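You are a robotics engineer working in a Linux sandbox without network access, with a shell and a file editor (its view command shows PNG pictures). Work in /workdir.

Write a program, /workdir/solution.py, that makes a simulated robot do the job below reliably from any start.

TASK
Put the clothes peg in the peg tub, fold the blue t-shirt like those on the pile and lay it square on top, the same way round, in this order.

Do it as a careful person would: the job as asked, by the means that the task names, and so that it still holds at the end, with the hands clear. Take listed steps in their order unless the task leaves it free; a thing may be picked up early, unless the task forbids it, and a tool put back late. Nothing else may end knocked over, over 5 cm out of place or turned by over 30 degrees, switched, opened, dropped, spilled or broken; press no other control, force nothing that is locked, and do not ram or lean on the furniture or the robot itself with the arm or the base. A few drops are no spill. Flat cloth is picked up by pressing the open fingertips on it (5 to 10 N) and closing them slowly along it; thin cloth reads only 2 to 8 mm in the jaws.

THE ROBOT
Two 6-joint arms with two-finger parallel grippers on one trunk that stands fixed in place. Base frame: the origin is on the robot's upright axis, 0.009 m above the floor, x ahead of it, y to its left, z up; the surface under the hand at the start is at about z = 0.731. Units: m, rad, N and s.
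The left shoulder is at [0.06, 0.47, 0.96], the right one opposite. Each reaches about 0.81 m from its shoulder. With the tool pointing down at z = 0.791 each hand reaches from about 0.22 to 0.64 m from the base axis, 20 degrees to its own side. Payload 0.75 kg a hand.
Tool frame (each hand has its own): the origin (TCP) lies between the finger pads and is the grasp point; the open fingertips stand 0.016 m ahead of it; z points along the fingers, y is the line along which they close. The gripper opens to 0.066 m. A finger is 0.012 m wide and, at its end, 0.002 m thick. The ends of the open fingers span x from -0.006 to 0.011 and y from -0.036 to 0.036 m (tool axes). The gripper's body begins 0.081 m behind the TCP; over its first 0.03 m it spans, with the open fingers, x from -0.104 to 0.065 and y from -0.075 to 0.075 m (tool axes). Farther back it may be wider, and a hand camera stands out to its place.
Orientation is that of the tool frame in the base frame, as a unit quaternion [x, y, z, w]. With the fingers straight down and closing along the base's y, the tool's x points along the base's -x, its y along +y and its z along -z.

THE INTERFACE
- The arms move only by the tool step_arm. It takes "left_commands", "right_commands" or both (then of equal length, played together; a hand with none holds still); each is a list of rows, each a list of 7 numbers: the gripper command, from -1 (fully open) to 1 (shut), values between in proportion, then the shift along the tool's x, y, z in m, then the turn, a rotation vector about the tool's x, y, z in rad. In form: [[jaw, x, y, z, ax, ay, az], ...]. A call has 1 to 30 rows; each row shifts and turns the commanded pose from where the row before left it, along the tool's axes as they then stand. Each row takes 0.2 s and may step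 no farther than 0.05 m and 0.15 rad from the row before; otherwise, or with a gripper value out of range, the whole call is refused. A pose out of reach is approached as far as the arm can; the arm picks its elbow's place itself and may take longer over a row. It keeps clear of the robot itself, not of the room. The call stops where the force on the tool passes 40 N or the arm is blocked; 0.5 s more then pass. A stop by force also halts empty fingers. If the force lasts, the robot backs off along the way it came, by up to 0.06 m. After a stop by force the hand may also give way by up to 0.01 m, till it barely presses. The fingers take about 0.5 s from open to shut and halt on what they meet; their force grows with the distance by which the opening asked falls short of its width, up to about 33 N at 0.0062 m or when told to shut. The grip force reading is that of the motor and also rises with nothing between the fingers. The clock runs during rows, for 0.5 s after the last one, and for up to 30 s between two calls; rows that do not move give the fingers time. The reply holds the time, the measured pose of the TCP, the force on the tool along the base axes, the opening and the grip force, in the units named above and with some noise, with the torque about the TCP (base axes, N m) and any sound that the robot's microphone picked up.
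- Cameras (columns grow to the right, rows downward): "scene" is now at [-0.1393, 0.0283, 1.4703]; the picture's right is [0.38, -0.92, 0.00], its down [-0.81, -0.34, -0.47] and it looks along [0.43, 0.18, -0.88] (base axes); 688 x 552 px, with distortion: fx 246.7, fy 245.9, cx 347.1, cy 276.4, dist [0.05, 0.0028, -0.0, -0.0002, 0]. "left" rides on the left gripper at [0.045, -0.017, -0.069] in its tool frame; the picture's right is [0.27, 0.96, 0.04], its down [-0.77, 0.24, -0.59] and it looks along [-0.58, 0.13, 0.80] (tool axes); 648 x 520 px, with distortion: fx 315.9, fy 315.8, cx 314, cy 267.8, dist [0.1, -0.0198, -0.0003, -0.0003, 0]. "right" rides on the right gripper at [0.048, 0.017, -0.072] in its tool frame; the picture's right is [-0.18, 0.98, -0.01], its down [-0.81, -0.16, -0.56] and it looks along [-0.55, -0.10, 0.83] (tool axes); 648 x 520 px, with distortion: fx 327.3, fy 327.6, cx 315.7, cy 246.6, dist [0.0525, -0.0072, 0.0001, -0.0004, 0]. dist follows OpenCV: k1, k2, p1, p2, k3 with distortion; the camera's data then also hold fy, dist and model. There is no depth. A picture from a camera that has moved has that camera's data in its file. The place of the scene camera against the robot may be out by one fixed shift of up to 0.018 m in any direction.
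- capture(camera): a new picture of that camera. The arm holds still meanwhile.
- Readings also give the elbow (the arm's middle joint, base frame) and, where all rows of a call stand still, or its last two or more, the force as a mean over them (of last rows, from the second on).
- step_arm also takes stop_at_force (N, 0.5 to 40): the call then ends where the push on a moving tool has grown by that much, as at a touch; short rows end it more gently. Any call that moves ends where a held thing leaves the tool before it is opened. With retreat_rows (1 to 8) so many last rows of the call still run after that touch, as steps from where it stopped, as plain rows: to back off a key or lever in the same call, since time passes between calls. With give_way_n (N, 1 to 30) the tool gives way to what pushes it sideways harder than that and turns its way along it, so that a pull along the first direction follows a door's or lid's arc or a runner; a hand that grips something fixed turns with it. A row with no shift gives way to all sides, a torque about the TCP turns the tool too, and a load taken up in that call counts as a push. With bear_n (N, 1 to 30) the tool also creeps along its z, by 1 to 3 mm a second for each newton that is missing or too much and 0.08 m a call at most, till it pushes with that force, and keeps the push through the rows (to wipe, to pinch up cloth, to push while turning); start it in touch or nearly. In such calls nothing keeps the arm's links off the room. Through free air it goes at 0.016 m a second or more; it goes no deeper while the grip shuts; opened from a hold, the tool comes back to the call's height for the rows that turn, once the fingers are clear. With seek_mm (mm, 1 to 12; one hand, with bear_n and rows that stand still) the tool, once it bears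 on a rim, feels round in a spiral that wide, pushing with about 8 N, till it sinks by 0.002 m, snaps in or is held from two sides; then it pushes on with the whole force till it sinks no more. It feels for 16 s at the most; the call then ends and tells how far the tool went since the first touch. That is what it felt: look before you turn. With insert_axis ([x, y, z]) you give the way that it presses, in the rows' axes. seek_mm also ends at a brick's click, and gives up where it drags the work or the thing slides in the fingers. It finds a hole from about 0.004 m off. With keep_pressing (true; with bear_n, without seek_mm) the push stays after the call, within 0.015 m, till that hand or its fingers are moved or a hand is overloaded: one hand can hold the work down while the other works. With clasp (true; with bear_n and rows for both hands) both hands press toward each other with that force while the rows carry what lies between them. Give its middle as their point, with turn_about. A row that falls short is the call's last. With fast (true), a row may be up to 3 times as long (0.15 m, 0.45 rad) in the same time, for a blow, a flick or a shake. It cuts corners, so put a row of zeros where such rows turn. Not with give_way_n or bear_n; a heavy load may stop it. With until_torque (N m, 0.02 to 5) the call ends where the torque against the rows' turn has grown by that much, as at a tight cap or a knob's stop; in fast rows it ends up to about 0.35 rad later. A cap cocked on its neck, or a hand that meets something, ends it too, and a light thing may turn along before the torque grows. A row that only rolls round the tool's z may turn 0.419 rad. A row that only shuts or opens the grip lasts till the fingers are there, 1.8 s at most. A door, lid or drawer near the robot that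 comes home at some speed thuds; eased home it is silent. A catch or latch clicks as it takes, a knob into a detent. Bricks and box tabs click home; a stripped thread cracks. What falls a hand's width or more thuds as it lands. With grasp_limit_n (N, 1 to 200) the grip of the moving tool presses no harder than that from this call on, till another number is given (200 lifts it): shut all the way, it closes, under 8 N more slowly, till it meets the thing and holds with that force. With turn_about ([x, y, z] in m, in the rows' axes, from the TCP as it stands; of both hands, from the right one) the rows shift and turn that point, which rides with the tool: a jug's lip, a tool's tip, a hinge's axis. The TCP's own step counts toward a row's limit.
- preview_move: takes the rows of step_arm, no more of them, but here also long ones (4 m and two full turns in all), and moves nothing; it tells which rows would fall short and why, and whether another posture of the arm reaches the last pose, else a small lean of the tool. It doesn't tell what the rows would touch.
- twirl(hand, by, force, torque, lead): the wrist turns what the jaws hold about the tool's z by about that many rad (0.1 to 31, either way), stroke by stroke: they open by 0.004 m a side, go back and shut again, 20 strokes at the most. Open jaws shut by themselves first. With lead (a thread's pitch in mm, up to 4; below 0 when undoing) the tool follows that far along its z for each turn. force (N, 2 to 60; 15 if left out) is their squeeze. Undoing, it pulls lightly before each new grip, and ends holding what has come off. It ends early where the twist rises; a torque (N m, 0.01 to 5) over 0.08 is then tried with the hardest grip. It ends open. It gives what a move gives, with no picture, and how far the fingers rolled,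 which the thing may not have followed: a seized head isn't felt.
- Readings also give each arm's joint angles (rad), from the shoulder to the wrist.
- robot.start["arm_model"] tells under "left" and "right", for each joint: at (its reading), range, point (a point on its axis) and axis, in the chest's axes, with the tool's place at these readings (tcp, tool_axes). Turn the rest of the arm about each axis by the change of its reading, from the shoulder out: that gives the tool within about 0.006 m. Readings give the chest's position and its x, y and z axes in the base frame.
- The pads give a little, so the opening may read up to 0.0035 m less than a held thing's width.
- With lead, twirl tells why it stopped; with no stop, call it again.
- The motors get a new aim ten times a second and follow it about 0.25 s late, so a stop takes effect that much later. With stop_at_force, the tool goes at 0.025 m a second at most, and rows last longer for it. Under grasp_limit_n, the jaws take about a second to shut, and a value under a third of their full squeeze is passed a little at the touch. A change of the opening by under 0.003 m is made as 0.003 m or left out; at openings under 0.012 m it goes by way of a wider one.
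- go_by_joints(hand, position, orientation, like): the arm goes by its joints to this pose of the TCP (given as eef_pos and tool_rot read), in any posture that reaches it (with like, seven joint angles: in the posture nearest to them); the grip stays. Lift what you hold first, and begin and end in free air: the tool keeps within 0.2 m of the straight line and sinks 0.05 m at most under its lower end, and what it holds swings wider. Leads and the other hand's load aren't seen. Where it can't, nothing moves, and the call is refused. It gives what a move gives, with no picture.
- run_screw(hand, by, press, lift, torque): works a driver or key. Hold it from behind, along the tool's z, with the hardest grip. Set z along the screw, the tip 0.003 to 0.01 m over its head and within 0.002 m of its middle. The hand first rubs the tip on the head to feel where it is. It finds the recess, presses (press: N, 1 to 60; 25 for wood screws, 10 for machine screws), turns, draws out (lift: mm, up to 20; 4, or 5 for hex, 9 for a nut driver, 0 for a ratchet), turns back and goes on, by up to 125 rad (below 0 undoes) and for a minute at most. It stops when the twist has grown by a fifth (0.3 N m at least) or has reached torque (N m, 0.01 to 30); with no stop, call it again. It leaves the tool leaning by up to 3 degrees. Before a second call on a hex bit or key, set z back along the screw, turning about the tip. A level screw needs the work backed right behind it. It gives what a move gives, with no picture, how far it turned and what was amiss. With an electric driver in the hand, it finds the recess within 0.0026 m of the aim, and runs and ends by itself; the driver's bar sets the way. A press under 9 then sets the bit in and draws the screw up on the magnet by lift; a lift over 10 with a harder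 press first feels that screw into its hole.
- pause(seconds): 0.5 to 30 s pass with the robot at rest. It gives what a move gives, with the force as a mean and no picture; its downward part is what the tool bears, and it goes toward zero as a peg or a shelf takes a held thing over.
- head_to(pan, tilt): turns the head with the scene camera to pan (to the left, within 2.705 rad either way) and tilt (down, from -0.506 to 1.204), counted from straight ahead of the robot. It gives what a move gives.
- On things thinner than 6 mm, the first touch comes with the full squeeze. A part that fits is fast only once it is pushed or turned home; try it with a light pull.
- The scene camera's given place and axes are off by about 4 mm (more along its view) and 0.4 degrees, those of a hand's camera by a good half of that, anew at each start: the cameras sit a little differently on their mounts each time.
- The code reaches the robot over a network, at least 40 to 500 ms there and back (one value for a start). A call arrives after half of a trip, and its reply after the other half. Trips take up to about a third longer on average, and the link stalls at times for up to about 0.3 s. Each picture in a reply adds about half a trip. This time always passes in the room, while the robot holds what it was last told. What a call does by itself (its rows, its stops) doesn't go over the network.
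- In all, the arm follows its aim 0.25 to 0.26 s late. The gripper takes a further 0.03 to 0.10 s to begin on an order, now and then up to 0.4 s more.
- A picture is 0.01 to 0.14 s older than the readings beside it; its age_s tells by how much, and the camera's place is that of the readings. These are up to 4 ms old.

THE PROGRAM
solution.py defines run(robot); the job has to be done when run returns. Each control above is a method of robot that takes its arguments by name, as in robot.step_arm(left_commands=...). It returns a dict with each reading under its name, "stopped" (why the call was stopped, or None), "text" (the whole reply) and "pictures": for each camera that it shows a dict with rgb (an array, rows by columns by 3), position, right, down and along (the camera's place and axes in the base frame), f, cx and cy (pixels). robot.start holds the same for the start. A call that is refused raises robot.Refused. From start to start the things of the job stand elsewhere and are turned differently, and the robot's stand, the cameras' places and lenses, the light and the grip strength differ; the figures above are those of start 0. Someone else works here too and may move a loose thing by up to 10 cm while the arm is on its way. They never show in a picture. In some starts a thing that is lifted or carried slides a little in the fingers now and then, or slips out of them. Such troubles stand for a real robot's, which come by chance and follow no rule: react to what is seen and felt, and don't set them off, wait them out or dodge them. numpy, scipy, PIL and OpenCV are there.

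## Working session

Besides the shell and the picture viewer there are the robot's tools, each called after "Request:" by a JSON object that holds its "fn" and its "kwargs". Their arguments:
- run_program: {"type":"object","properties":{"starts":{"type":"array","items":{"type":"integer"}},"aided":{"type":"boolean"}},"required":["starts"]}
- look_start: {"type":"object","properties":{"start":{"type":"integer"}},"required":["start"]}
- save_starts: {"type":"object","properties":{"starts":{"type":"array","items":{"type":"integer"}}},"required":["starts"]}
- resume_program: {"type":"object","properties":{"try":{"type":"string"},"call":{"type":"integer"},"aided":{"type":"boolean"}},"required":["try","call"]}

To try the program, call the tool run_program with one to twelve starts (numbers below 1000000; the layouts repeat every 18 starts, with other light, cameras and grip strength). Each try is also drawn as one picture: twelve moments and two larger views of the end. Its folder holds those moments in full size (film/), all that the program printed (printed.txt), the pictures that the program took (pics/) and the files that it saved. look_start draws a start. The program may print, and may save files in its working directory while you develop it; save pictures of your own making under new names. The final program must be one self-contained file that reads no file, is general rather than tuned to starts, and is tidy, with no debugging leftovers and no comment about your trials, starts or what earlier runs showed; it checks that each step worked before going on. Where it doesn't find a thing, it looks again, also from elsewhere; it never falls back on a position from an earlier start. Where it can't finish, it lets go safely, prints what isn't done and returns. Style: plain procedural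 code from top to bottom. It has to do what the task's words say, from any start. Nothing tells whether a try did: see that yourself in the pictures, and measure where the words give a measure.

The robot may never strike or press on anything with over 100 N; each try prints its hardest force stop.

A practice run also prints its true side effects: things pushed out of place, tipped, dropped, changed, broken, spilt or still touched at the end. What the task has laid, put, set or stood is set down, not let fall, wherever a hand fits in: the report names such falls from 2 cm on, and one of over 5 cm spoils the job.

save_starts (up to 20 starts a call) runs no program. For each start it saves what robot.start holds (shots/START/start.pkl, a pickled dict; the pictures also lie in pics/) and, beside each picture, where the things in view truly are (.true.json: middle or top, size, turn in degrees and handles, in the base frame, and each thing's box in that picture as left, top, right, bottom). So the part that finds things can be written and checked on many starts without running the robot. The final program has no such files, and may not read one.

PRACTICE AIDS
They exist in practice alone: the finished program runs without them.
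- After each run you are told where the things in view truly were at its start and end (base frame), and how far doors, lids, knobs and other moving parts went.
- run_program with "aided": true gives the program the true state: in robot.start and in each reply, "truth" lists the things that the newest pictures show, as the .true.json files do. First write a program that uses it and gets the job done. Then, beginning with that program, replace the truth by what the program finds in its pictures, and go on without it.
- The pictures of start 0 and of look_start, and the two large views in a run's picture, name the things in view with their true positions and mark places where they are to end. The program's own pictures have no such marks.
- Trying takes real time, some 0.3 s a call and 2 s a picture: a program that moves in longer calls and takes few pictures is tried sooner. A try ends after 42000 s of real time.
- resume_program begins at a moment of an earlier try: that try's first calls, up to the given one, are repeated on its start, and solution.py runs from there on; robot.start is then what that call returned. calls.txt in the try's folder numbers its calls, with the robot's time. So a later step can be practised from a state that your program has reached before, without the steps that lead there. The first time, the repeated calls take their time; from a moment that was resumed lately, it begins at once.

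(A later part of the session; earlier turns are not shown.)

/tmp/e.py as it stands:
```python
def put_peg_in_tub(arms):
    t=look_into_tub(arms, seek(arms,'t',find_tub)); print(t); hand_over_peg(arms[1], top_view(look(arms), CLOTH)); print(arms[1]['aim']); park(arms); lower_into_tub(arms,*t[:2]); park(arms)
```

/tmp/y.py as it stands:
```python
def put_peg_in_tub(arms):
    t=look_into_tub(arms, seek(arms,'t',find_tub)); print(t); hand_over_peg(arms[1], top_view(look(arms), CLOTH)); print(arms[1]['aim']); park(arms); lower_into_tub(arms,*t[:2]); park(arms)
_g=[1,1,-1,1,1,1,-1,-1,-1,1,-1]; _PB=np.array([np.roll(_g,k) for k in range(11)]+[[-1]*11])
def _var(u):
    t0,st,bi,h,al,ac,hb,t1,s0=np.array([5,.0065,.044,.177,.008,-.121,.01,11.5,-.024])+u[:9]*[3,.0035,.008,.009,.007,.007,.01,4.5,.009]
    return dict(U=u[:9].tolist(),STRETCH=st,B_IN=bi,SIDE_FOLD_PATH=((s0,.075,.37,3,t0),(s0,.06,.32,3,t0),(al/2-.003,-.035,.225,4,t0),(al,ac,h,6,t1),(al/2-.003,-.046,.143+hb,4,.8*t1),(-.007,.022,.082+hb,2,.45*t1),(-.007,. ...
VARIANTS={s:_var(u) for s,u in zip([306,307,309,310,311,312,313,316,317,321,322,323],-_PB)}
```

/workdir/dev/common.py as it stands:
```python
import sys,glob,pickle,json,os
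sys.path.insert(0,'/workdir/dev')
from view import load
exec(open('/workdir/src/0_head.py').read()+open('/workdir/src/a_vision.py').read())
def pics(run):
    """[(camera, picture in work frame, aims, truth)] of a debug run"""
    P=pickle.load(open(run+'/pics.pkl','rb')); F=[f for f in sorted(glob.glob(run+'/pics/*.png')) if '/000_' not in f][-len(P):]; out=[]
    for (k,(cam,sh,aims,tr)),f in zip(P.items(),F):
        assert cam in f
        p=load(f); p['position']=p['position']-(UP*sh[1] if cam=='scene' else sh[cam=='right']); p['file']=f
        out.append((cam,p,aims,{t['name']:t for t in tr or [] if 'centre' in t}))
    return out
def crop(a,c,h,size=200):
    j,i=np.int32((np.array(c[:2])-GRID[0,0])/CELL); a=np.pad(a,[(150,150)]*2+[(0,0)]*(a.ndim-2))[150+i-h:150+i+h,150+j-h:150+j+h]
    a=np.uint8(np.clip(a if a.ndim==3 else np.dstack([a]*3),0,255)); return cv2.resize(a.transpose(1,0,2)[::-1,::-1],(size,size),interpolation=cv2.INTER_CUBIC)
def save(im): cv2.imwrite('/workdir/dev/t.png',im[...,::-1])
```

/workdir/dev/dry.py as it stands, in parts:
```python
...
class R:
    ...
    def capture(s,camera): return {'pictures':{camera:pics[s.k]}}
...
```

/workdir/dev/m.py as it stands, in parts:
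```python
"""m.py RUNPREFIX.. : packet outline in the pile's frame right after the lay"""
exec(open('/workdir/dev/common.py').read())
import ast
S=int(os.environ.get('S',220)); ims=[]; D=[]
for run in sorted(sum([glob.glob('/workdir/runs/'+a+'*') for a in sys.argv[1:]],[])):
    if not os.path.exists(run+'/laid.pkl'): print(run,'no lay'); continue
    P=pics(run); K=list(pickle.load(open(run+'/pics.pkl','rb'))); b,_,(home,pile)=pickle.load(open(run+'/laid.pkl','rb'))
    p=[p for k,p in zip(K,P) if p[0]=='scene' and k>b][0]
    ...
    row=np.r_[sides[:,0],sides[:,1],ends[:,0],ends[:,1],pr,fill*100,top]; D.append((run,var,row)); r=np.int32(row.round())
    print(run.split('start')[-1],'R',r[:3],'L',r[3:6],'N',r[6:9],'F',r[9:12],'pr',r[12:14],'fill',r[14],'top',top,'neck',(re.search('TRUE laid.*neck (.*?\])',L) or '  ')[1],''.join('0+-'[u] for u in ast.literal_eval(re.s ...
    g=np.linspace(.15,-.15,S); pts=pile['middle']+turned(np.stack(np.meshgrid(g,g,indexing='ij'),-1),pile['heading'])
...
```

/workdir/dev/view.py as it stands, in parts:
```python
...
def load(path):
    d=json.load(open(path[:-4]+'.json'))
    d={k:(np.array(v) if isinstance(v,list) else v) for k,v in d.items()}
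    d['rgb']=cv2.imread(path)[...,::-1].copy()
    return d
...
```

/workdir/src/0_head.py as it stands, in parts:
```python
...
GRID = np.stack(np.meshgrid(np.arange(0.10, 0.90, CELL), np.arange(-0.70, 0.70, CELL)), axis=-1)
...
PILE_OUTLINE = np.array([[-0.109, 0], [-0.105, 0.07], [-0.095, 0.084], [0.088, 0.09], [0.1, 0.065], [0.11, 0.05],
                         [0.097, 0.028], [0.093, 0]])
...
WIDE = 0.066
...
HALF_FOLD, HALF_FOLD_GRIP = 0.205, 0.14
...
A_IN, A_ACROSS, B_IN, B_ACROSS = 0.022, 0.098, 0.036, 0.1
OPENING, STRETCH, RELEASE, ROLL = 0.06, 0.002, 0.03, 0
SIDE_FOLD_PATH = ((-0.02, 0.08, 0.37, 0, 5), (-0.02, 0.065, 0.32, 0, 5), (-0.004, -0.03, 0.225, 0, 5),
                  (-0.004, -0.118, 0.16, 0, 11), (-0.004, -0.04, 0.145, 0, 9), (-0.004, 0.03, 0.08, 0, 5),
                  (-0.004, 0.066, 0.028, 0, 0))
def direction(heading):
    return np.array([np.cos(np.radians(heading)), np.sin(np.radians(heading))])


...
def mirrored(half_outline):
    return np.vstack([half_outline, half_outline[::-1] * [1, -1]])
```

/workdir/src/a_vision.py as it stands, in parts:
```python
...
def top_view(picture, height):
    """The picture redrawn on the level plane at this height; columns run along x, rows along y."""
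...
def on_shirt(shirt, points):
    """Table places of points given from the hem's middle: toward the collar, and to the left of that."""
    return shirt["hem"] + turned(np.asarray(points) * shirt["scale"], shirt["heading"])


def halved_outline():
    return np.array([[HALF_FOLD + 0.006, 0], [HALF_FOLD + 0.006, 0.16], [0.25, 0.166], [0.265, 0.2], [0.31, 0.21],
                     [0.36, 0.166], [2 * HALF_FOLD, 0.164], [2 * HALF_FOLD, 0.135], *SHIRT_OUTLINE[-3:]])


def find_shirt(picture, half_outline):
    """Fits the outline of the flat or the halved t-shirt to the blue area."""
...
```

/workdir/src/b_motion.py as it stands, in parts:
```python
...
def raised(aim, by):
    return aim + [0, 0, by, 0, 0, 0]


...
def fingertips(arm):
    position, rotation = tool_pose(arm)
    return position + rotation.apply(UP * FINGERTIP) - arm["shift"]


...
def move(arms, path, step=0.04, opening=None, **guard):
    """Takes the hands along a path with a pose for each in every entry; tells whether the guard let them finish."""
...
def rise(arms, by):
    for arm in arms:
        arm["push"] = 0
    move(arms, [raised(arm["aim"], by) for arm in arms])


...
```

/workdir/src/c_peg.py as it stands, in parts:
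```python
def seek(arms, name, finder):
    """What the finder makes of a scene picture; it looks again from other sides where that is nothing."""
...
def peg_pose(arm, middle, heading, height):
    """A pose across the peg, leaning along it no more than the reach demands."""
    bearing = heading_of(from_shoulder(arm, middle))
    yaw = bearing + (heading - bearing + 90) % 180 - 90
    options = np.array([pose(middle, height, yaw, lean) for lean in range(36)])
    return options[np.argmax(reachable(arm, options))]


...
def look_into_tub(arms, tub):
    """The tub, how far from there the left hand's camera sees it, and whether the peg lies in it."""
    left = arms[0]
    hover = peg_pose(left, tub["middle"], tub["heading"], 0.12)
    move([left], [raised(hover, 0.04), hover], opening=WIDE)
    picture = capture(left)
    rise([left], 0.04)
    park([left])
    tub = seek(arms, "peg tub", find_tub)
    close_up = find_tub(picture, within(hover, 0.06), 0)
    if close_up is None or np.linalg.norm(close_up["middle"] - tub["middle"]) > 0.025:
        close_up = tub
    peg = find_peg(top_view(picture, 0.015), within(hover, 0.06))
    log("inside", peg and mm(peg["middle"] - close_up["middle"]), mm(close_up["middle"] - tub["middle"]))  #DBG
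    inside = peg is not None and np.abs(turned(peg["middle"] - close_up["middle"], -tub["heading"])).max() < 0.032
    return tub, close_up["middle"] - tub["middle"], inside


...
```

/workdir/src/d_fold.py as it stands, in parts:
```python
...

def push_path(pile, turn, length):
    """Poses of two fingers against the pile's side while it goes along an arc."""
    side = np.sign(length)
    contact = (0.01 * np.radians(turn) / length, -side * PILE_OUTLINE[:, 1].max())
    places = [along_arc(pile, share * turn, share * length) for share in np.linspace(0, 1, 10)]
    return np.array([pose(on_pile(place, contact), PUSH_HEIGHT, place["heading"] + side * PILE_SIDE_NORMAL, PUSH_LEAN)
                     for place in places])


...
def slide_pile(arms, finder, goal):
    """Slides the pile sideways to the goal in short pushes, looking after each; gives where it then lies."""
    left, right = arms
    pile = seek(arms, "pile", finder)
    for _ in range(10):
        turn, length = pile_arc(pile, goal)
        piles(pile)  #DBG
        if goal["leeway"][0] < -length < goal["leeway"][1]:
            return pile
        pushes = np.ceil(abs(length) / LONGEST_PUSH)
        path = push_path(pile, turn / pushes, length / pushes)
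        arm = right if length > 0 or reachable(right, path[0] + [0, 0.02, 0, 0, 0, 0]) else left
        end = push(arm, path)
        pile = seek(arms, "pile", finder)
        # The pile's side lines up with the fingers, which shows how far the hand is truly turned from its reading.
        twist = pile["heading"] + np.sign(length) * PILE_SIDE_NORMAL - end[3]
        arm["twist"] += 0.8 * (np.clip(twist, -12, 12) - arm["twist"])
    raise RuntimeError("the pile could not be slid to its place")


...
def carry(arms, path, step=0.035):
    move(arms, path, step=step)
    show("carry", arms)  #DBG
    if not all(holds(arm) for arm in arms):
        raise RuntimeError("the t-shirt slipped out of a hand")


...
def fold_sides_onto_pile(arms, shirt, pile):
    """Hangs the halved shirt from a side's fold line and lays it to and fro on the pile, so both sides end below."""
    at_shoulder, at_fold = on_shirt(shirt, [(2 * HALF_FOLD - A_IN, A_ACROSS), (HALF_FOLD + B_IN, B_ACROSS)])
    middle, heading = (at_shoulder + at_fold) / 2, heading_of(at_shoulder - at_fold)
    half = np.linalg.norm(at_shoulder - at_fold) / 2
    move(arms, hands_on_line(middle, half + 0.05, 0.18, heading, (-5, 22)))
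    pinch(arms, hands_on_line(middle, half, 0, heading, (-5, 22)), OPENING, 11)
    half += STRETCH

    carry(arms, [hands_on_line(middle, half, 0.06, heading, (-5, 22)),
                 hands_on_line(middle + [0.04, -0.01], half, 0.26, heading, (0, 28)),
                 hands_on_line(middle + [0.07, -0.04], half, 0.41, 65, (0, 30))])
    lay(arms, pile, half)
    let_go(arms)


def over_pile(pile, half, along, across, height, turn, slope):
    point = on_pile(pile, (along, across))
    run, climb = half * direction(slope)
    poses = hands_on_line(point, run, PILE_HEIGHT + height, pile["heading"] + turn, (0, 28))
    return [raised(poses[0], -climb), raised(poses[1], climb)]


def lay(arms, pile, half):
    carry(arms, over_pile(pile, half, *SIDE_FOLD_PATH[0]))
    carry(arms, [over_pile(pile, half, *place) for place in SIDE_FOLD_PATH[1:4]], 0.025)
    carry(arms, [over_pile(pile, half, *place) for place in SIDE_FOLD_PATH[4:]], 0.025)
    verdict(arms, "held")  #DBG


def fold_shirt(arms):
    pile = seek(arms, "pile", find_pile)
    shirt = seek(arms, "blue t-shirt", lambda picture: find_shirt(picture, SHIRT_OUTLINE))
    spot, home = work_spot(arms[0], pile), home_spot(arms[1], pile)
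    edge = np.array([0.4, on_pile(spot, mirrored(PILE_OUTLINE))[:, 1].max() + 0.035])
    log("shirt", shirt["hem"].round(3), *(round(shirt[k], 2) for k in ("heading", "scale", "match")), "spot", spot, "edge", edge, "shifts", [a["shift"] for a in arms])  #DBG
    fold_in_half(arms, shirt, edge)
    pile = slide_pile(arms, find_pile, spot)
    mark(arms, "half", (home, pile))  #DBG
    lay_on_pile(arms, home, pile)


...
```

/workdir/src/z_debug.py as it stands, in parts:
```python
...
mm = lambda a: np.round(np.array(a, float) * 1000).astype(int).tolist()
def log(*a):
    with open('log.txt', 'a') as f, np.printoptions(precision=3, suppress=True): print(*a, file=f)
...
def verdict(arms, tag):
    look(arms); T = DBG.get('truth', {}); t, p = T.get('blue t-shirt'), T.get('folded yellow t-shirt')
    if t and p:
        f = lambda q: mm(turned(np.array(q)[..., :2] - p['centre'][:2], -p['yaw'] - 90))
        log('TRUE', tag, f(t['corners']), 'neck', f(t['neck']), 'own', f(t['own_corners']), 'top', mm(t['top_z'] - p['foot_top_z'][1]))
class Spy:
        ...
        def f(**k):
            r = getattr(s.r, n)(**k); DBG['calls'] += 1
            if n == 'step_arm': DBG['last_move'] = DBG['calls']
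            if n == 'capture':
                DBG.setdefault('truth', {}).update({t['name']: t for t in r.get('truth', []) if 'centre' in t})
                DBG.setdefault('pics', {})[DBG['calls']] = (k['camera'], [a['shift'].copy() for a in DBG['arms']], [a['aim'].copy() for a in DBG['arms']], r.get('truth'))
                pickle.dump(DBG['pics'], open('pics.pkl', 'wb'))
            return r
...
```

View /workdir/dev/t.png

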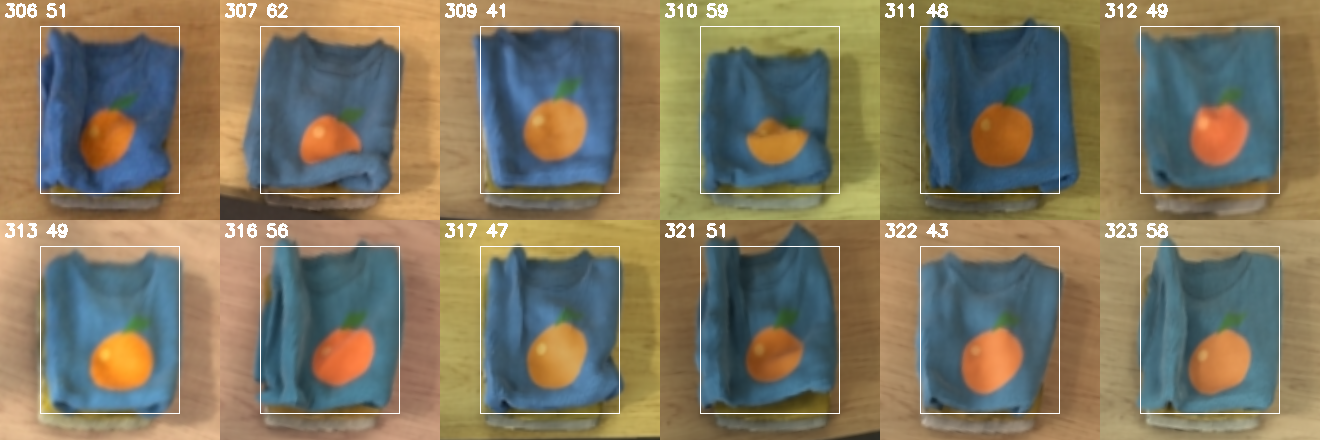

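```bash
cd /workdir && cat > dev/g.sh <<'E'
for d in runs/$1*; do echo -n "${d##*start} "; sed -n '/mark half/,$p' $d/log.txt | grep -E ' (close|raise|carry) ' | sed -E 's/ *[0-9]+ (..).* t *[0-9]+ (.) .* w /\2/' | tr '\n' ' '; grep ' carry ' $d/log.txt | tail -4 | sed -E 's/.* e (\[[^]]*\]).*/\1/' | tr -d ' ' | tr '\n' ' ';  grep -o 'shifts.*' $d/log.txt | sed 's/array//g; s/shifts//; s/0\.7[0-9]*//g; s/0\.0//g' | tr -d ' ()'; done
E
sed -i "s/re.search('TRUE laid.\*neck/re.search(r'TRUE laid.*neck/" dev/m.py; bash dev/g.sh 028; cat > dev/h.py <<'E'
"""h.py RUNPREFIX.. : halved shirt with pinch points, and the held view"""
exec(open('/workdir/dev/common.py').read())
S=int(os.environ.get('S',220)); ims=[]
for run in sorted(sum([glob.glob('/workdir/runs/'+a+'*') for a in sys.argv[1:]],[])):
    if not os.path.exists(run+'/half.pkl'): continue
    P=pics(run); K=list(pickle.load(open(run+'/pics.pkl','rb'))); a=pickle.load(open(run+'/half.pkl','rb'))[0]
    p=[p for k,p in zip(K,P) if p[0]=='scene' and k>a][0]; v=top_view(p[1],.003); s=find_shirt(p[1],halved_outline()); c=GRID[s['mask']].mean(0)
    im=np.ascontiguousarray(crop(v,c,120,S)); f=lambda q:np.int32((c-q)[...,::-1]/.48*S+S/2)
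    cv2.polylines(im,[f(on_shirt(s,mirrored(halved_outline())))],True,(255,255,255))
    for q in f(on_shirt(s,[(2*HALF_FOLD-A_IN,A_ACROSS),(HALF_FOLD+B_IN,B_ACROSS)])): cv2.circle(im,tuple(int(x) for x in q),2,(255,0,0),-1)
    cv2.putText(im,run.split('start')[-1]+' %.2f %.2f'%(s['match'],s['scale']),(4,16),0,.5,(255,255,255),2); ims.append(im)
C=int(os.environ.get('C',6)); ims+=[0*ims[0]]*(-len(ims)%C); save(np.vstack([np.hstack(ims[i:i+C]) for i in range(0,len(ims),C)]))
E
python3 dev/h.py 028
```

```text
306 l7.0 r6.1 l6.7 r6.1 l6.7 r5.9 l6.6 r5.9 l6.6 r5.9 l6.6 r5.9 [-2,-2,2] [0,0,-4] [0,-3,3] [1,1,-1] [[08,08,],[09,11,]]
307 l6.5 r6.1 l6.1 r5.4 l6.1 r5.4 l6.1 r5.4 l6.1 r5.4 l5.1 r5.4 [-11,-8,4] [3,-1,-2] [-5,-7,1] [5,1,0] [[-04,-07,],[-15,13,]]
309 l6.7 r8.7 l6.4 r7.6 l6.2 r7.4 l6.2 r7.4 l6.2 r7.4 l6.2 r7.4 [-11,-6,3] [0,-1,-3] [-6,-3,6] [3,-3,-1] [[02,-03,],[05,-01,]]
310 l6.7 r6.2 l6.5 r6.2 l6.5 r5.4 l6.5 r5.1 l6.5 r5.1 l6.2 r5.1 [-2,0,3] [-2,0,-1] [1,-3,2] [-1,-1,1] [[1,03,],[1,06,]]
311 l6.9 r6.3 l6.6 r6.3 l6.6 r6.3 l6.6 r5.9 l6.6 r5.9 l6.6 r5.9 [-21,-11,-1] [2,-2,-2] [-7,-9,4] [6,-1,1] [[-08,0.,],[-11,-04,]]
312 l6.4 r6.6 l6.4 r6.4 l6.4 r6.4 l6.3 r6.4 l6.4 r6.4 l6.2 r6.4 [-31,-21,13] [6,-5,-2] [-9,-6,1] [8,0,0] [[13,-05,],[07,-07,]]
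313 l8.1 r6.6 l7.6 r6.4 l7.4 r6.3 l7.4 r6.2 l7.4 r6.2 l7.3 r6.2 [-7,-2,3] [0,0,-4] [-6,-7,4] [3,2,-1] [[0.,05,],[02,02,]]
316 l7.6 r7.9 l6.8 r7.2 l6.8 r7.2 l6.8 r6.8 l6.8 r6.8 l6.5 r6.8 [-3,-3,-1] [3,-2,-3] [1,-5,6] [3,-1,0] [[15,01,],[16,18,]]
317 l6.8 r7.6 l6.7 r7.4 l6.5 r7.2 l6.5 r6.8 l6.3 r6.8 l6.3 r6.8 [-8,-5,1] [-4,2,-3] [0,-2,1] [-2,1,0] [[-09,-03,],[-04,04,]]
321 l7.7 r7.2 l7.6 r6.8 l7.4 r6.7 l7.4 r6.5 l7.4 r6.5 l7.2 r6.5 [0,0,0] [4,3,1] [2,-1,2] [4,2,3] [[09,-01,],[09,-11,]]
322 l6.8 r7.2 l6.5 r7.2 l6.5 r7.2 l6.5 r6.8 l6.5 r6.8 l6.1 r6.8 [-6,-4,5] [-4,0,-4] [-3,-7,5] [2,1,-3] [[05,04,],[09,01,]]
323 l6.8 r7.4 l6.8 r7.3 l6.6 r7.2 l6.5 r7.0 l6.6 r7.0 l6.4 r7.0 [-12,-6,3] [1,0,-2] [-2,-4,5] [1,1,1] [[08,02,],[04,1,]]
```

View /workdir/dev/t.png

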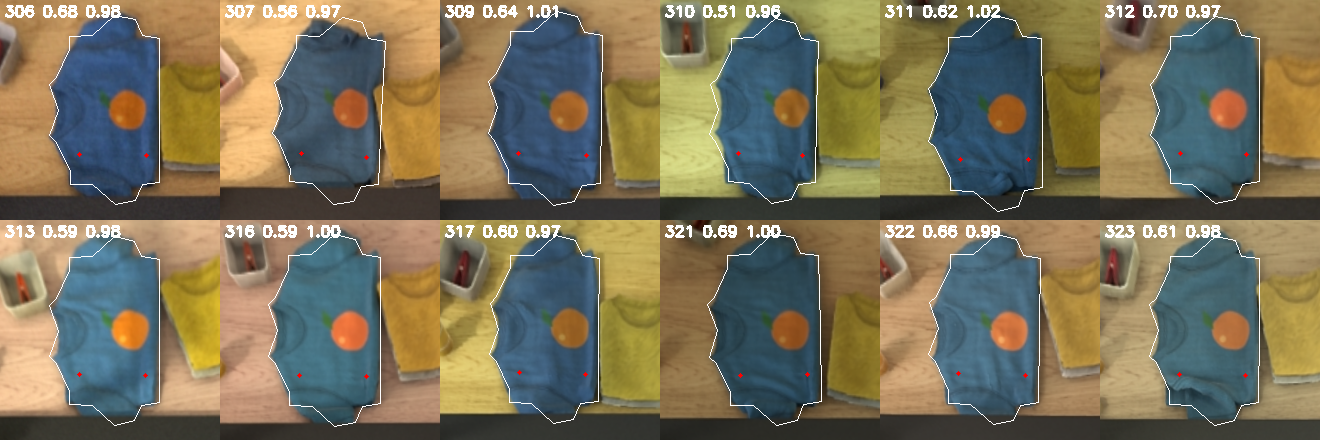

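```bash
cd /workdir
python3 - <<'E'
import re
p='/workdir/src/c_peg.py'; s=open(p).read()
s=s.replace('''    hover = peg_pose(left, tub["middle"], tub["heading"], 0.12)
    move([left], [raised(hover, 0.04), hover], opening=WIDE)
    picture = capture(left)
    rise([left], 0.04)
''','''    hover = peg_pose(left, tub["middle"], tub["heading"], 0.09)
    move([left], [raised(hover, 0.07), hover - [*(0.022 * direction(hover[3])), 0, 0, 0, 0]], opening=WIDE)
    picture = capture(left)
    rise([left], 0.07)
''')
open(p,'w').write(s)
p='/workdir/src/d_fold.py'; s=open(p).read()
s=s.replace('''def push_path(pile, turn, length):
    """Poses of two fingers against the pile's side while it goes along an arc."""''','''def push_path(pile, turn, length, gap):
    """Poses of two fingers against the pile's side, this far from its middle, while it goes along an arc."""''').replace("-side * PILE_OUTLINE[:, 1].max())","-side * gap)")
s=s.replace('''    pile = seek(arms, "pile", finder)
    for _ in range(10):''','''    pile, gap = seek(arms, "pile", finder), 0.096
    for _ in range(10):''').replace("push_path(pile, turn / pushes, length / pushes)","push_path(pile, turn / pushes, length / pushes, gap)")
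s=s.replace('''- arm["twist"])
    raise''','''- arm["twist"])
        gap += 0.7 * (np.clip((pile["middle"] - end[:2]) @ direction(end[3] + twist), 0.075, 0.12) - gap)
    raise''')
s=s.replace("[:, 1].max() + 0.035]","[:, 1].max() + 0.04]")
a=s.index('def lay(arms'); b=s.index('def fold_shirt')
s=s[:a]+'''def lay(arms, pile, half):
    stretch = 0.006
    for place in SIDE_FOLD_PATH:
        carry(arms, over_pile(pile, half + stretch, *place), 0.025)
        # A taut fold line holds the soft arms back a little.
        lag = 2 * (half + stretch) - np.linalg.norm(fingertips(arms[0]) - fingertips(arms[1]))
        log("lag", mm(stretch), mm(lag))  #DBG
        stretch = np.clip(stretch + 0.35 * (TAUT_LAG - lag), -0.005, 0.022)
    verdict(arms, "held")  #DBG


'''+s[b:]
s=s.replace("    half += STRETCH\n\n","")
open(p,'w').write(s)
p='/workdir/src/0_head.py'; s=open(p).read()
s=s.replace("OPENING, STRETCH, RELEASE, ROLL = 0.06, 0.002,","OPENING, TAUT_LAG, RELEASE, ROLL = 0.06, 0.013,")
open(p,'w').write(s)
E
cat > dev/g.sh <<'E'
for d in runs/$1*; do echo -n "${d##*start} "; sed -n '/mark half/,$p' $d/log.txt | grep -E ' (raise|carry) ' | sed -E 's/ *[0-9]+ (..).* t *[0-9]+ (.) .* w /\2/' | tr '\n' ' ' | awk '{printf "%s %s > %s %s ", $1,$2,$(NF-1),$NF}'; grep '^lag' $d/log.txt | awk '{printf "%s/%s ",$2,$3}'; echo; done
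E
cat > /tmp/x.py <<'E'
_g=[1,1,-1,1,1,1,-1,-1,-1,1,-1]; _PB=np.array([np.roll(_g,k) for k in range(11)]+[[-1]*11])
def _var(u):
    lag,bi,hb,hf,rel,al=np.array([.013,.043,0,.028,.032,.005])+u[:6]*[.004,.007,.006,.005,.012,.005]
    return dict(U=u[:6].tolist(),TAUT_LAG=lag,B_IN=bi,RELEASE=rel,SIDE_FOLD_PATH=((-.024,.075,.37,3,4),(-.024,.06,.32,3,4),(al/2-.003,-.035,.225,4,4),(al,-.121,.173,6,12),(al/2-.003,-.046,.135+hb,4,9),(-.007,.02,.072+hb,2,5),(-.007,.059,hf,2,0)))
VARIANTS={s:_var(u) for s,u in zip([324,325,326,328,329,330,332,333,334,338,339,341],_PB)}
E
cat /tmp/e.py /tmp/x.py > /tmp/y.py; echo 'def slide_pile(arms,f,goal): return goal' >> /tmp/y.py; python3 dev/b.py /tmp/y.py; python3 dev/dry.py runs/019_start121 | grep -v -E 'drawn|PILE' | tail -5 | cut -c1-200; python3 dev/b.py /tmp/x.py
```

```text
lag 22 0
lag 22 0
mark laid 80 t 111.4 wall 3
end wall 3
```

Request:
{"fn": "run_program", "kwargs": {"starts": [324,325,326,328,329,330,332,333,334,338,339,341], "aided": true}}

```text
start 324: the program ran to its end; ended at 259 s after 145 calls; force stops 0; side effects: none; picture: runs/029_start324/film.png
truly, at the start (base frame, m): clothes peg middle [0.473, -0.148, 0.739], turned -20.0 degrees; peg tub top [0.525, 0.372, 0.735], turned -113.0 degrees; blue t-shirt middle [0.422, 0.097, 0.734], its own corners (two of the hem, then the upper outer ends) [[0.66, -0.057, 0.733], [0.641, 0.274, 0.733], [0.289, 0.337, 0.733], [0.39, -0.059, 0.757]], the middle of its top edge [0.221, 0.079, 0.733], 100% lying open; oil bottle middle [0.29, 0.473, 0.787], turned -74.0 degrees; peg tub middle [0.525, 0.372, 0.752], turned -113.0 degrees; vinegar bottle middle [0.403, 0.491, 0.787], turned -99.0 degrees; folded yellow t-shirt middle [0.413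, -0.313, 0.762], turned -79.0 degrees; folded white t-shirt middle [0.412, -0.306, 0.741], turned -82.0 degrees
truly, at the end (base frame, m): clothes peg middle [0.522, 0.374, 0.744], turned 160.0 degrees; peg tub top [0.525, 0.372, 0.735], turned -113.0 degrees; blue t-shirt middle [0.415, -0.33, 0.789], its own corners (two of the hem, then the upper outer ends) [[0.491, -0.291, 0.774], [0.519, -0.361, 0.774], [0.457, -0.29, 0.773], [0.432, -0.349, 0.782]], the middle of its top edge [0.529, -0.318, 0.774], 29% lying open; folded yellow t-shirt middle [0.431, -0.324, 0.762], turned -85.0 degrees; folded white t-shirt middle [0.431, -0.311, 0.741], turned -82.0 degrees; peg tub middle [0.525, 0.372, 0.752], turned -113.0 degrees; cruet leaflet middle [0.678, 0.754, 0.86], turned -85.0 degrees

start 325: the program ran to its end; ended at 242 s after 138 calls; force stops 0; side effects: none; picture: runs/029_start325/film.png
truly, at the start (base frame, m): clothes peg middle [0.644, -0.111, 0.742], turned 12.0 degrees; peg tub top [0.457, 0.377, 0.737], turned -50.0 degrees; blue t-shirt middle [0.414, 0.082, 0.736], its own corners (two of the hem, then the upper outer ends) [[0.658, -0.051, 0.735], [0.618, 0.278, 0.735], [0.378, 0.163, 0.748], [0.321, -0.174, 0.735]], the middle of its top edge [0.213, 0.07, 0.735], 95% lying open; folded yellow t-shirt middle [0.395, -0.312, 0.764], turned -77.0 degrees; folded white t-shirt middle [0.394, -0.304, 0.743], turned -79.0 degrees; oil bottle middle [0.283, 0.422, 0.786], turned -77.0 degrees; peg tub middle [0.457, 0.377, 0.752], turned -50.0 degrees; vinegar bottle middle [0.372, 0.475, 0.786], turned -89.0 degrees; red cap middle [0.425, 0.536, 0.744], turned -118.0 degrees
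truly, at the end (base frame, m): clothes peg middle [0.454, 0.371, 0.745], turned -140.0 degrees; peg tub top [0.457, 0.377, 0.737], turned -50.0 degrees; blue t-shirt middle [0.362, -0.306, 0.789], its own corners (two of the hem, then the upper outer ends) [[0.447, -0.258, 0.776], [0.425, -0.29, 0.79], [0.374, -0.277, 0.776], [0.381, -0.331, 0.791]], the middle of its top edge [0.485, -0.29, 0.776], 28% lying open; vinegar bottle middle [0.372, 0.475, 0.786], turned -89.0 degrees; oil bottle middle [0.283, 0.422, 0.786], turned -77.0 degrees; red cap middle [0.425, 0.536, 0.744], turned -118.0 degrees; cruet stand middle [0.3, 0.626, 0.804], turned -84.0 degrees; peg tub middle [0.457, 0.377, 0.752], turned -50.0 degrees; folded yellow t-shirt middle [0.395, -0.301, 0.764], turned -77.0 degrees; folded white t-shirt middle [0.395, -0.293, 0.743], turned -76.0 degrees; cruet leaflet middle [0.646, 0.759, 0.856], turned -84.0 degrees

start 326: the program ran to its end; ended at 276 s after 157 calls; force stops 0; side effects: none; picture: runs/029_start326/film.png
truly, at the start (base frame, m): clothes peg middle [0.546, -0.133, 0.743], turned 3.0 degrees; peg tub top [0.541, 0.366, 0.739], turned -102.0 degrees; blue t-shirt middle [0.438, 0.065, 0.737], its own corners (two of the hem, then the upper outer ends) [[0.673, -0.096, 0.737], [0.666, 0.236, 0.737], [0.318, 0.315, 0.738], [0.328, -0.189, 0.738]], the middle of its top edge [0.235, 0.061, 0.737], 100% lying open; oil bottle middle [0.385, 0.476, 0.79], turned -104.0 degrees; peg tub middle [0.541, 0.366, 0.754], turned -102.0 degrees; vinegar bottle middle [0.465, 0.481, 0.79], turned -73.0 degrees; shaker cap middle [0.246, 0.43, 0.745], turned -131.0 degrees; red cap middle [0.538, 0.557, 0.746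], turned -97.0 degrees; shaker cap middle [0.225, 0.555, 0.745], turned -72.0 degrees; folded yellow t-shirt middle [0.37, -0.349, 0.766], turned -97.0 degrees; cruet stand middle [0.378, 0.609, 0.809], turned -89.0 degrees; folded white t-shirt middle [0.368, -0.352, 0.745], turned -100.0 degrees; pepper shaker middle [0.256, 0.617, 0.763], turned -100.0 degrees; green cap middle [0.527, 0.627, 0.746], turned -91.0 degrees
truly, at the end (base frame, m): clothes peg middle [0.538, 0.364, 0.747], turned 170.0 degrees; peg tub top [0.542, 0.366, 0.739], turned -102.0 degrees; blue t-shirt middle [0.38, -0.349, 0.789], its own corners (two of the hem, then the upper outer ends) [[0.479, -0.324, 0.778], [0.457, -0.365, 0.785], [0.424, -0.312, 0.777], [0.383, -0.378, 0.786]], the middle of its top edge [0.496, -0.364, 0.778], 29% lying open; vinegar bottle middle [0.465, 0.481, 0.79], turned -73.0 degrees; red cap middle [0.538, 0.557, 0.746], turned -97.0 degrees; peg tub middle [0.542, 0.366, 0.754], turned -102.0 degrees

start 328: the program ran to its end; ended at 299 s after 161 calls; force stops 0; side effects: none; picture: runs/029_start328/film.png
truly, at the start (base frame, m): clothes peg middle [0.592, -0.2, 0.746], turned -7.0 degrees; peg tub top [0.566, 0.3, 0.742], turned -87.0 degrees; blue t-shirt middle [0.417, 0.041, 0.741], its own corners (two of the hem, then the upper outer ends) [[0.644, -0.13, 0.74], [0.652, 0.202, 0.741], [0.308, 0.265, 0.746], [0.295, -0.207, 0.741]], the middle of its top edge [0.215, 0.048, 0.74], 100% lying open; shaker cap middle [0.25, 0.414, 0.747], turned -47.0 degrees; vinegar bottle middle [0.375, 0.447, 0.788], turned -32.0 degrees; oil bottle middle [0.304, 0.463, 0.788], turned -53.0 degrees; folded yellow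 t-shirt middle [0.379, -0.334, 0.77], turned -100.0 degrees; peg tub middle [0.566, 0.3, 0.758], turned -87.0 degrees; folded white t-shirt middle [0.378, -0.336, 0.748], turned -103.0 degrees
truly, at the end (base frame, m): clothes peg middle [0.558, 0.298, 0.75], turned -179.0 degrees; peg tub top [0.566, 0.3, 0.742], turned -87.0 degrees; blue t-shirt middle [0.396, -0.339, 0.793], its own corners (two of the hem, then the upper outer ends) [[0.491, -0.298, 0.782], [0.473, -0.352, 0.782], [0.432, -0.301, 0.781], [0.402, -0.347, 0.791]], the middle of its top edge [0.514, -0.364, 0.782], 30% lying open; red cap middle [0.542, 0.523, 0.748], turned -49.0 degrees; peg tub middle [0.566, 0.3, 0.758], turned -87.0 degrees; cruet leaflet middle [0.743, 0.674, 0.872], turned -91.0 degrees

start 329: the program ran to its end; ended at 283 s after 169 calls; force stops 0; side effects: none; picture: runs/029_start329/film.png
truly, at the start (base frame, m): clothes peg middle [0.441, -0.19, 0.742], turned -42.0 degrees; peg tub top [0.654, 0.258, 0.737], turned -93.0 degrees; blue t-shirt middle [0.434, 0.04, 0.737], its own corners (two of the hem, then the upper outer ends) [[0.646, -0.152, 0.735], [0.675, 0.18, 0.736], [0.337, 0.294, 0.736], [0.27, -0.148, 0.735]], the middle of its top edge [0.285, 0.085, 0.745], 95% lying open; folded yellow t-shirt middle [0.377, -0.36, 0.765], turned -98.0 degrees; folded white t-shirt middle [0.375, -0.36, 0.744], turned -101.0 degrees; oil bottle middle [0.375, 0.422, 0.786], turned -102.0 degrees; vinegar bottle middle [0.472, 0.387, 0.786], turned -61.0 degrees; shaker cap middle [0.262, 0.411, 0.743], turned -105.0 degrees; shaker cap middle [0.267, 0.51, 0.743], turned -81.0 degrees; peg tub middle [0.654, 0.258, 0.752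], turned -93.0 degrees; red cap middle [0.557, 0.5, 0.744], turned -35.0 degrees
truly, at the end (base frame, m): clothes peg middle [0.664, 0.26, 0.746], turned 178.0 degrees; peg tub top [0.66, 0.258, 0.737], turned -94.0 degrees; blue t-shirt middle [0.385, -0.368, 0.788], its own corners (two of the hem, then the upper outer ends) [[0.48, -0.343, 0.777], [0.449, -0.372, 0.779], [0.413, -0.337, 0.776], [0.415, -0.404, 0.786]], the middle of its top edge [0.5, -0.394, 0.777], 28% lying open

start 330: the program ran to its end; ended at 268 s after 167 calls; force stops 0; side effects: none; picture: runs/029_start330/film.png
truly, at the start (base frame, m): clothes peg middle [0.554, -0.206, 0.743], turned 8.0 degrees; peg tub top [0.588, 0.268, 0.738], turned -111.0 degrees; blue t-shirt middle [0.446, 0.02, 0.736], its own corners (two of the hem, then the upper outer ends) [[0.664, -0.163, 0.736], [0.689, 0.169, 0.736], [0.351, 0.281, 0.737], [0.312, -0.222, 0.737]], the middle of its top edge [0.243, 0.036, 0.736], 100% lying open; oil bottle middle [0.404, 0.397, 0.788], turned -90.0 degrees; vinegar bottle middle [0.507, 0.378, 0.788], turned -96.0 degrees; peg tub middle [0.588, 0.268, 0.754], turned -111.0 degrees; shaker cap middle [0.282, 0.401, 0.744], turned -75.0 degrees; red cap middle [0.531, 0.445, 0.745], turned -39.0 degrees; folded yellow t-shirt middle [0.366, -0.365, 0.765], turned -94.0 degrees; folded white t-shirt middle [0.364, -0.362, 0.744], turned -97.0 degrees; shaker cap middle [0.3, 0.518, 0.744], turned -109.0 degrees
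truly, at the end (base frame, m): clothes peg middle [0.599, 0.274, 0.747], turned 167.0 degrees; peg tub top [0.595, 0.271, 0.738], turned -109.0 degrees; blue t-shirt middle [0.401, -0.373, 0.789], its own corners (two of the hem, then the upper outer ends) [[0.484, -0.336, 0.777], [0.496, -0.389, 0.777], [0.444, -0.334, 0.777], [0.413, -0.399, 0.785]], the middle of its top edge [0.513, -0.373, 0.778], 28% lying open; vinegar bottle middle [0.507, 0.378, 0.788], turned -96.0 degrees; red cap middle [0.531, 0.445, 0.745], turned -39.0 degrees; peg tub middle [0.595, 0.271, 0.754], turned -109.0 degrees

start 332: the program ran to its end; ended at 264 s after 157 calls; force stops 0; side effects: none; picture: runs/029_start332/film.png
truly, at the start (base frame, m): clothes peg middle [0.557, -0.214, 0.743], turned 4.0 degrees; peg tub top [0.546, 0.357, 0.74], turned -119.0 degrees; blue t-shirt middle [0.423, 0.036, 0.739], its own corners (two of the hem, then the upper outer ends) [[0.647, -0.137, 0.737], [0.655, 0.195, 0.737], [0.308, 0.286, 0.738], [0.38, -0.118, 0.762]], the middle of its top edge [0.223, 0.033, 0.737], 98% lying open; folded yellow t-shirt middle [0.329, -0.361, 0.767], turned -86.0 degrees; oil bottle middle [0.353, 0.422, 0.786], turned -133.0 degrees; folded white t-shirt middle [0.33, -0.355, 0.745], turned -89.0 degrees; vinegar bottle middle [0.444, 0.429, 0.786], turned -67.0 degrees; peg tub middle [0.546, 0.357, 0.756], turned -119.0 degrees; shaker cap middle [0.233, 0.447, 0.744], turned -44.0 degrees
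truly, at the end (base frame, m): clothes peg middle [0.538, 0.364, 0.747], turned 150.0 degrees; peg tub top [0.546, 0.357, 0.74], turned -119.0 degrees; blue t-shirt middle [0.325, -0.364, 0.791], its own corners (two of the hem, then the upper outer ends) [[0.409, -0.32, 0.779], [0.386, -0.361, 0.783], [0.377, -0.328, 0.778], [0.346, -0.397, 0.791]], the middle of its top edge [0.449, -0.353, 0.778], 30% lying open; vinegar bottle middle [0.444, 0.429, 0.786], turned -67.0 degrees; red cap middle [0.491, 0.47, 0.746], turned -111.0 degrees; peg tub middle [0.546, 0.357, 0.756], turned -119.0 degrees; cruet leaflet middle [0.747, 0.667, 0.865], turned -92.0 degrees

start 333: the program ran to its end; ended at 288 s after 170 calls; force stops 0; side effects: none; picture: runs/029_start333/film.png
truly, at the start (base frame, m): clothes peg middle [0.447, -0.157, 0.743], turned 21.0 degrees; peg tub top [0.397, 0.354, 0.738], turned -85.0 degrees; blue t-shirt middle [0.411, 0.063, 0.737], its own corners (two of the hem, then the upper outer ends) [[0.641, -0.106, 0.736], [0.636, 0.227, 0.737], [0.288, 0.306, 0.736], [0.382, -0.036, 0.765]], the middle of its top edge [0.207, 0.051, 0.736], 96% lying open; folded yellow t-shirt middle [0.429, -0.324, 0.766], turned -92.0 degrees; folded white t-shirt middle [0.427, -0.324, 0.744], turned -94.0 degrees; peg tub middle [0.397, 0.354, 0.755], turned -85.0 degrees; oil bottle middle [0.346, 0.473, 0.786], turned -85.0 degrees; vinegar bottle middle [0.437, 0.467, 0.786], turned -110.0 degrees; shaker cap middle [0.208, 0.463, 0.744], turned -98.0 degrees; shaker cap middle [0.204, 0.521, 0.744], turned -110.0 degrees
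truly, at the end (base frame, m): clothes peg middle [0.397, 0.353, 0.747], turned -176.0 degrees; peg tub top [0.398, 0.354, 0.738], turned -85.0 degrees; blue t-shirt middle [0.426, -0.334, 0.79], its own corners (two of the hem, then the upper outer ends) [[0.507, -0.319, 0.779], [0.515, -0.351, 0.778], [0.465, -0.29, 0.777], [0.428, -0.376, 0.797]], the middle of its top edge [0.538, -0.353, 0.778], 26% lying open; oil bottle middle [0.346, 0.473, 0.786], turned -85.0 degrees; vinegar bottle middle [0.437, 0.467, 0.786], turned -110.0 degrees; cruet stand middle [0.342, 0.616, 0.804], turned -95.0 degrees; peg tub middle [0.398, 0.354, 0.755], turned -85.0 degrees; folded yellow t-shirt middle [0.44, -0.332, 0.766], turned -96.0 degrees; cruet leaflet middle [0.699, 0.704, 0.869], turned -88.0 degrees

start 334: the program ran to its end; ended at 347 s after 183 calls; force stops 0; side effects: none; picture: runs/029_start334/film.png
truly, at the start (base frame, m): clothes peg middle [0.481, -0.145, 0.749], turned -36.0 degrees; peg tub top [0.57, 0.334, 0.745], turned -81.0 degrees; blue t-shirt middle [0.435, 0.069, 0.744], its own corners (two of the hem, then the upper outer ends) [[0.66, -0.109, 0.743], [0.671, 0.224, 0.743], [0.327, 0.32, 0.743], [0.313, -0.063, 0.762]], the middle of its top edge [0.233, 0.069, 0.743], 100% lying open; oil bottle middle [0.34, 0.419, 0.797], turned -100.0 degrees; peg tub middle [0.57, 0.334, 0.761], turned -81.0 degrees; shaker cap middle [0.254, 0.444, 0.751], turned -135.0 degrees; vinegar bottle middle [0.465, 0.495, 0.797], turned -93.0 degrees; folded yellow t-shirt middle [0.45, -0.346, 0.772], turned -89.0 degrees; folded white t-shirt middle [0.448, -0.342, 0.751], turned -92.0 degrees
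truly, at the end (base frame, m): clothes peg middle [0.567, 0.332, 0.753], turned -173.0 degrees; peg tub top [0.57, 0.334, 0.745], turned -81.0 degrees; blue t-shirt middle [0.444, -0.363, 0.795], its own corners (two of the hem, then the upper outer ends) [[0.533, -0.339, 0.784], [0.509, -0.378, 0.789], [0.471, -0.327, 0.783], [0.487, -0.387, 0.801]], the middle of its top edge [0.569, -0.369, 0.784], 30% lying open; peg tub middle [0.57, 0.334, 0.761], turned -81.0 degrees

start 338: the program ran to its end; ended at 286 s after 154 calls; force stops 0; side effects: tee pile was pushed out of place; picture: runs/029_start338/film.png
truly, at the start (base frame, m): clothes peg middle [0.481, -0.272, 0.752], turned -9.0 degrees; peg tub top [0.555, 0.27, 0.747], turned -105.0 degrees; blue t-shirt middle [0.423, -0.048, 0.747], its own corners (two of the hem, then the upper outer ends) [[0.635, -0.234, 0.745], [0.67, 0.098, 0.745], [0.299, 0.167, 0.745], [0.28, -0.279, 0.746]], the middle of its top edge [0.228, -0.018, 0.745], 98% lying open; folded yellow t-shirt middle [0.315, -0.41, 0.775], turned -106.0 degrees; folded white t-shirt middle [0.313, -0.411, 0.753], turned -108.0 degrees; oil bottle middle [0.366, 0.331, 0.798], turned -41.0 degrees; shaker cap middle [0.289, 0.361, 0.753], turned -102.0 degrees
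truly, at the end (base frame, m): clothes peg middle [0.556, 0.275, 0.756], turned 169.0 degrees; peg tub top [0.555, 0.27, 0.747], turned -105.0 degrees; blue t-shirt middle [0.352, -0.426, 0.799], its own corners (two of the hem, then the upper outer ends) [[0.437, -0.419, 0.786], [0.42, -0.456, 0.788], [0.4, -0.401, 0.786], [0.377, -0.461, 0.794]], the middle of its top edge [0.47, -0.455, 0.787], 29% lying open; vinegar bottle middle [0.528, 0.374, 0.798], turned -111.0 degrees; red cap middle [0.576, 0.422, 0.754], turned -44.0 degrees; peg tub middle [0.555, 0.27, 0.763], turned -105.0 degrees

start 339: the program ran to its end; ended at 272 s after 155 calls; force stops 0; side effects: none; picture: runs/029_start339/film.png
truly, at the start (base frame, m): clothes peg middle [0.478, -0.207, 0.741], turned -40.0 degrees; peg tub top [0.655, 0.264, 0.737], turned -119.0 degrees; blue t-shirt middle [0.417, 0.033, 0.737], its own corners (two of the hem, then the upper outer ends) [[0.633, -0.156, 0.735], [0.662, 0.176, 0.736], [0.323, 0.289, 0.735], [0.266, -0.108, 0.759]], the middle of its top edge [0.216, 0.044, 0.735], 100% lying open; oil bottle middle [0.345, 0.395, 0.789], turned -69.0 degrees; vinegar bottle middle [0.493, 0.453, 0.789], turned -141.0 degrees; folded yellow t-shirt middle [0.344, -0.365, 0.765], turned -91.0 degrees; peg tub middle [0.655, 0.264, 0.753], turned -119.0 degrees; folded white t-shirt middle [0.345, -0.361, 0.743], turned -94.0 degrees; shaker cap middle [0.245, 0.452, 0.743], turned -61.0 degrees; shaker cap middle [0.294, 0.525, 0.743], turned -95.0 degrees; red cap middle [0.55, 0.553, 0.745], turned -136.0 degrees; cruet stand middle [0.414, 0.579, 0.808], turned -95.0 degrees; pepper shaker middle [0.301, 0.588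, 0.762], turned -95.0 degrees
truly, at the end (base frame, m): clothes peg middle [0.651, 0.268, 0.745], turned 153.0 degrees; peg tub top [0.656, 0.264, 0.737], turned -119.0 degrees; blue t-shirt middle [0.338, -0.359, 0.79], its own corners (two of the hem, then the upper outer ends) [[0.421, -0.326, 0.776], [0.423, -0.388, 0.778], [0.393, -0.322, 0.776], [0.345, -0.381, 0.792]], the middle of its top edge [0.452, -0.359, 0.777], 27% lying open; folded yellow t-shirt middle [0.351, -0.361, 0.765], turned -91.0 degrees; folded white t-shirt middle [0.353, -0.359, 0.743], turned -92.0 degrees

start 341: the program ran to its end; ended at 91 s after 69 calls; force stops 0; side effects: none; picture: runs/029_start341/film.png
truly, at the start (base frame, m): clothes peg middle [0.574, -0.193, 0.755], turned 0.0 degrees; peg tub top [0.531, 0.345, 0.751], turned -101.0 degrees; blue t-shirt middle [0.429, 0.012, 0.75], its own corners (two of the hem, then the upper outer ends) [[0.668, -0.145, 0.748], [0.533, 0.052, 0.758], [0.312, 0.266, 0.749], [0.323, -0.239, 0.749]], the middle of its top edge [0.23, 0.011, 0.748], 98% lying open; oil bottle middle [0.334, 0.398, 0.799], turned -66.0 degrees; vinegar bottle middle [0.422, 0.408, 0.799], turned -111.0 degrees; shaker cap middle [0.244, 0.393, 0.756], turned -78.0 degrees; peg tub middle [0.531, 0.345, 0.767], turned -101.0 degrees; folded yellow t-shirt middle [0.441, -0.367, 0.778], turned -84.0 degrees; folded white t-shirt middle [0.441, -0.362, 0.757], turned -87.0 degrees; shaker cap middle [0.228, 0.489, 0.756], turned -98.0 degrees; red cap middle [0.541, 0.479, 0.757], turned -115.0 degrees; cruet stand middle [0.383, 0.575, 0.817], turned -99.0 degrees
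truly, at the end (base frame, m): clothes peg middle [0.574, -0.193, 0.755], turned 0.0 degrees; blue t-shirt middle [0.431, 0.012, 0.749], its own corners (two of the hem, then the upper outer ends) [[0.667, -0.145, 0.748], [0.532, 0.051, 0.755], [0.315, 0.262, 0.748], [0.326, -0.236, 0.748]], the middle of its top edge [0.234, 0.012, 0.748], 97% lying open; folded yellow t-shirt middle [0.441, -0.367, 0.778], turned -84.0 degrees; folded white t-shirt middle [0.441, -0.362, 0.757], turned -87.0 degrees
Not done: the peg tub was not found
```

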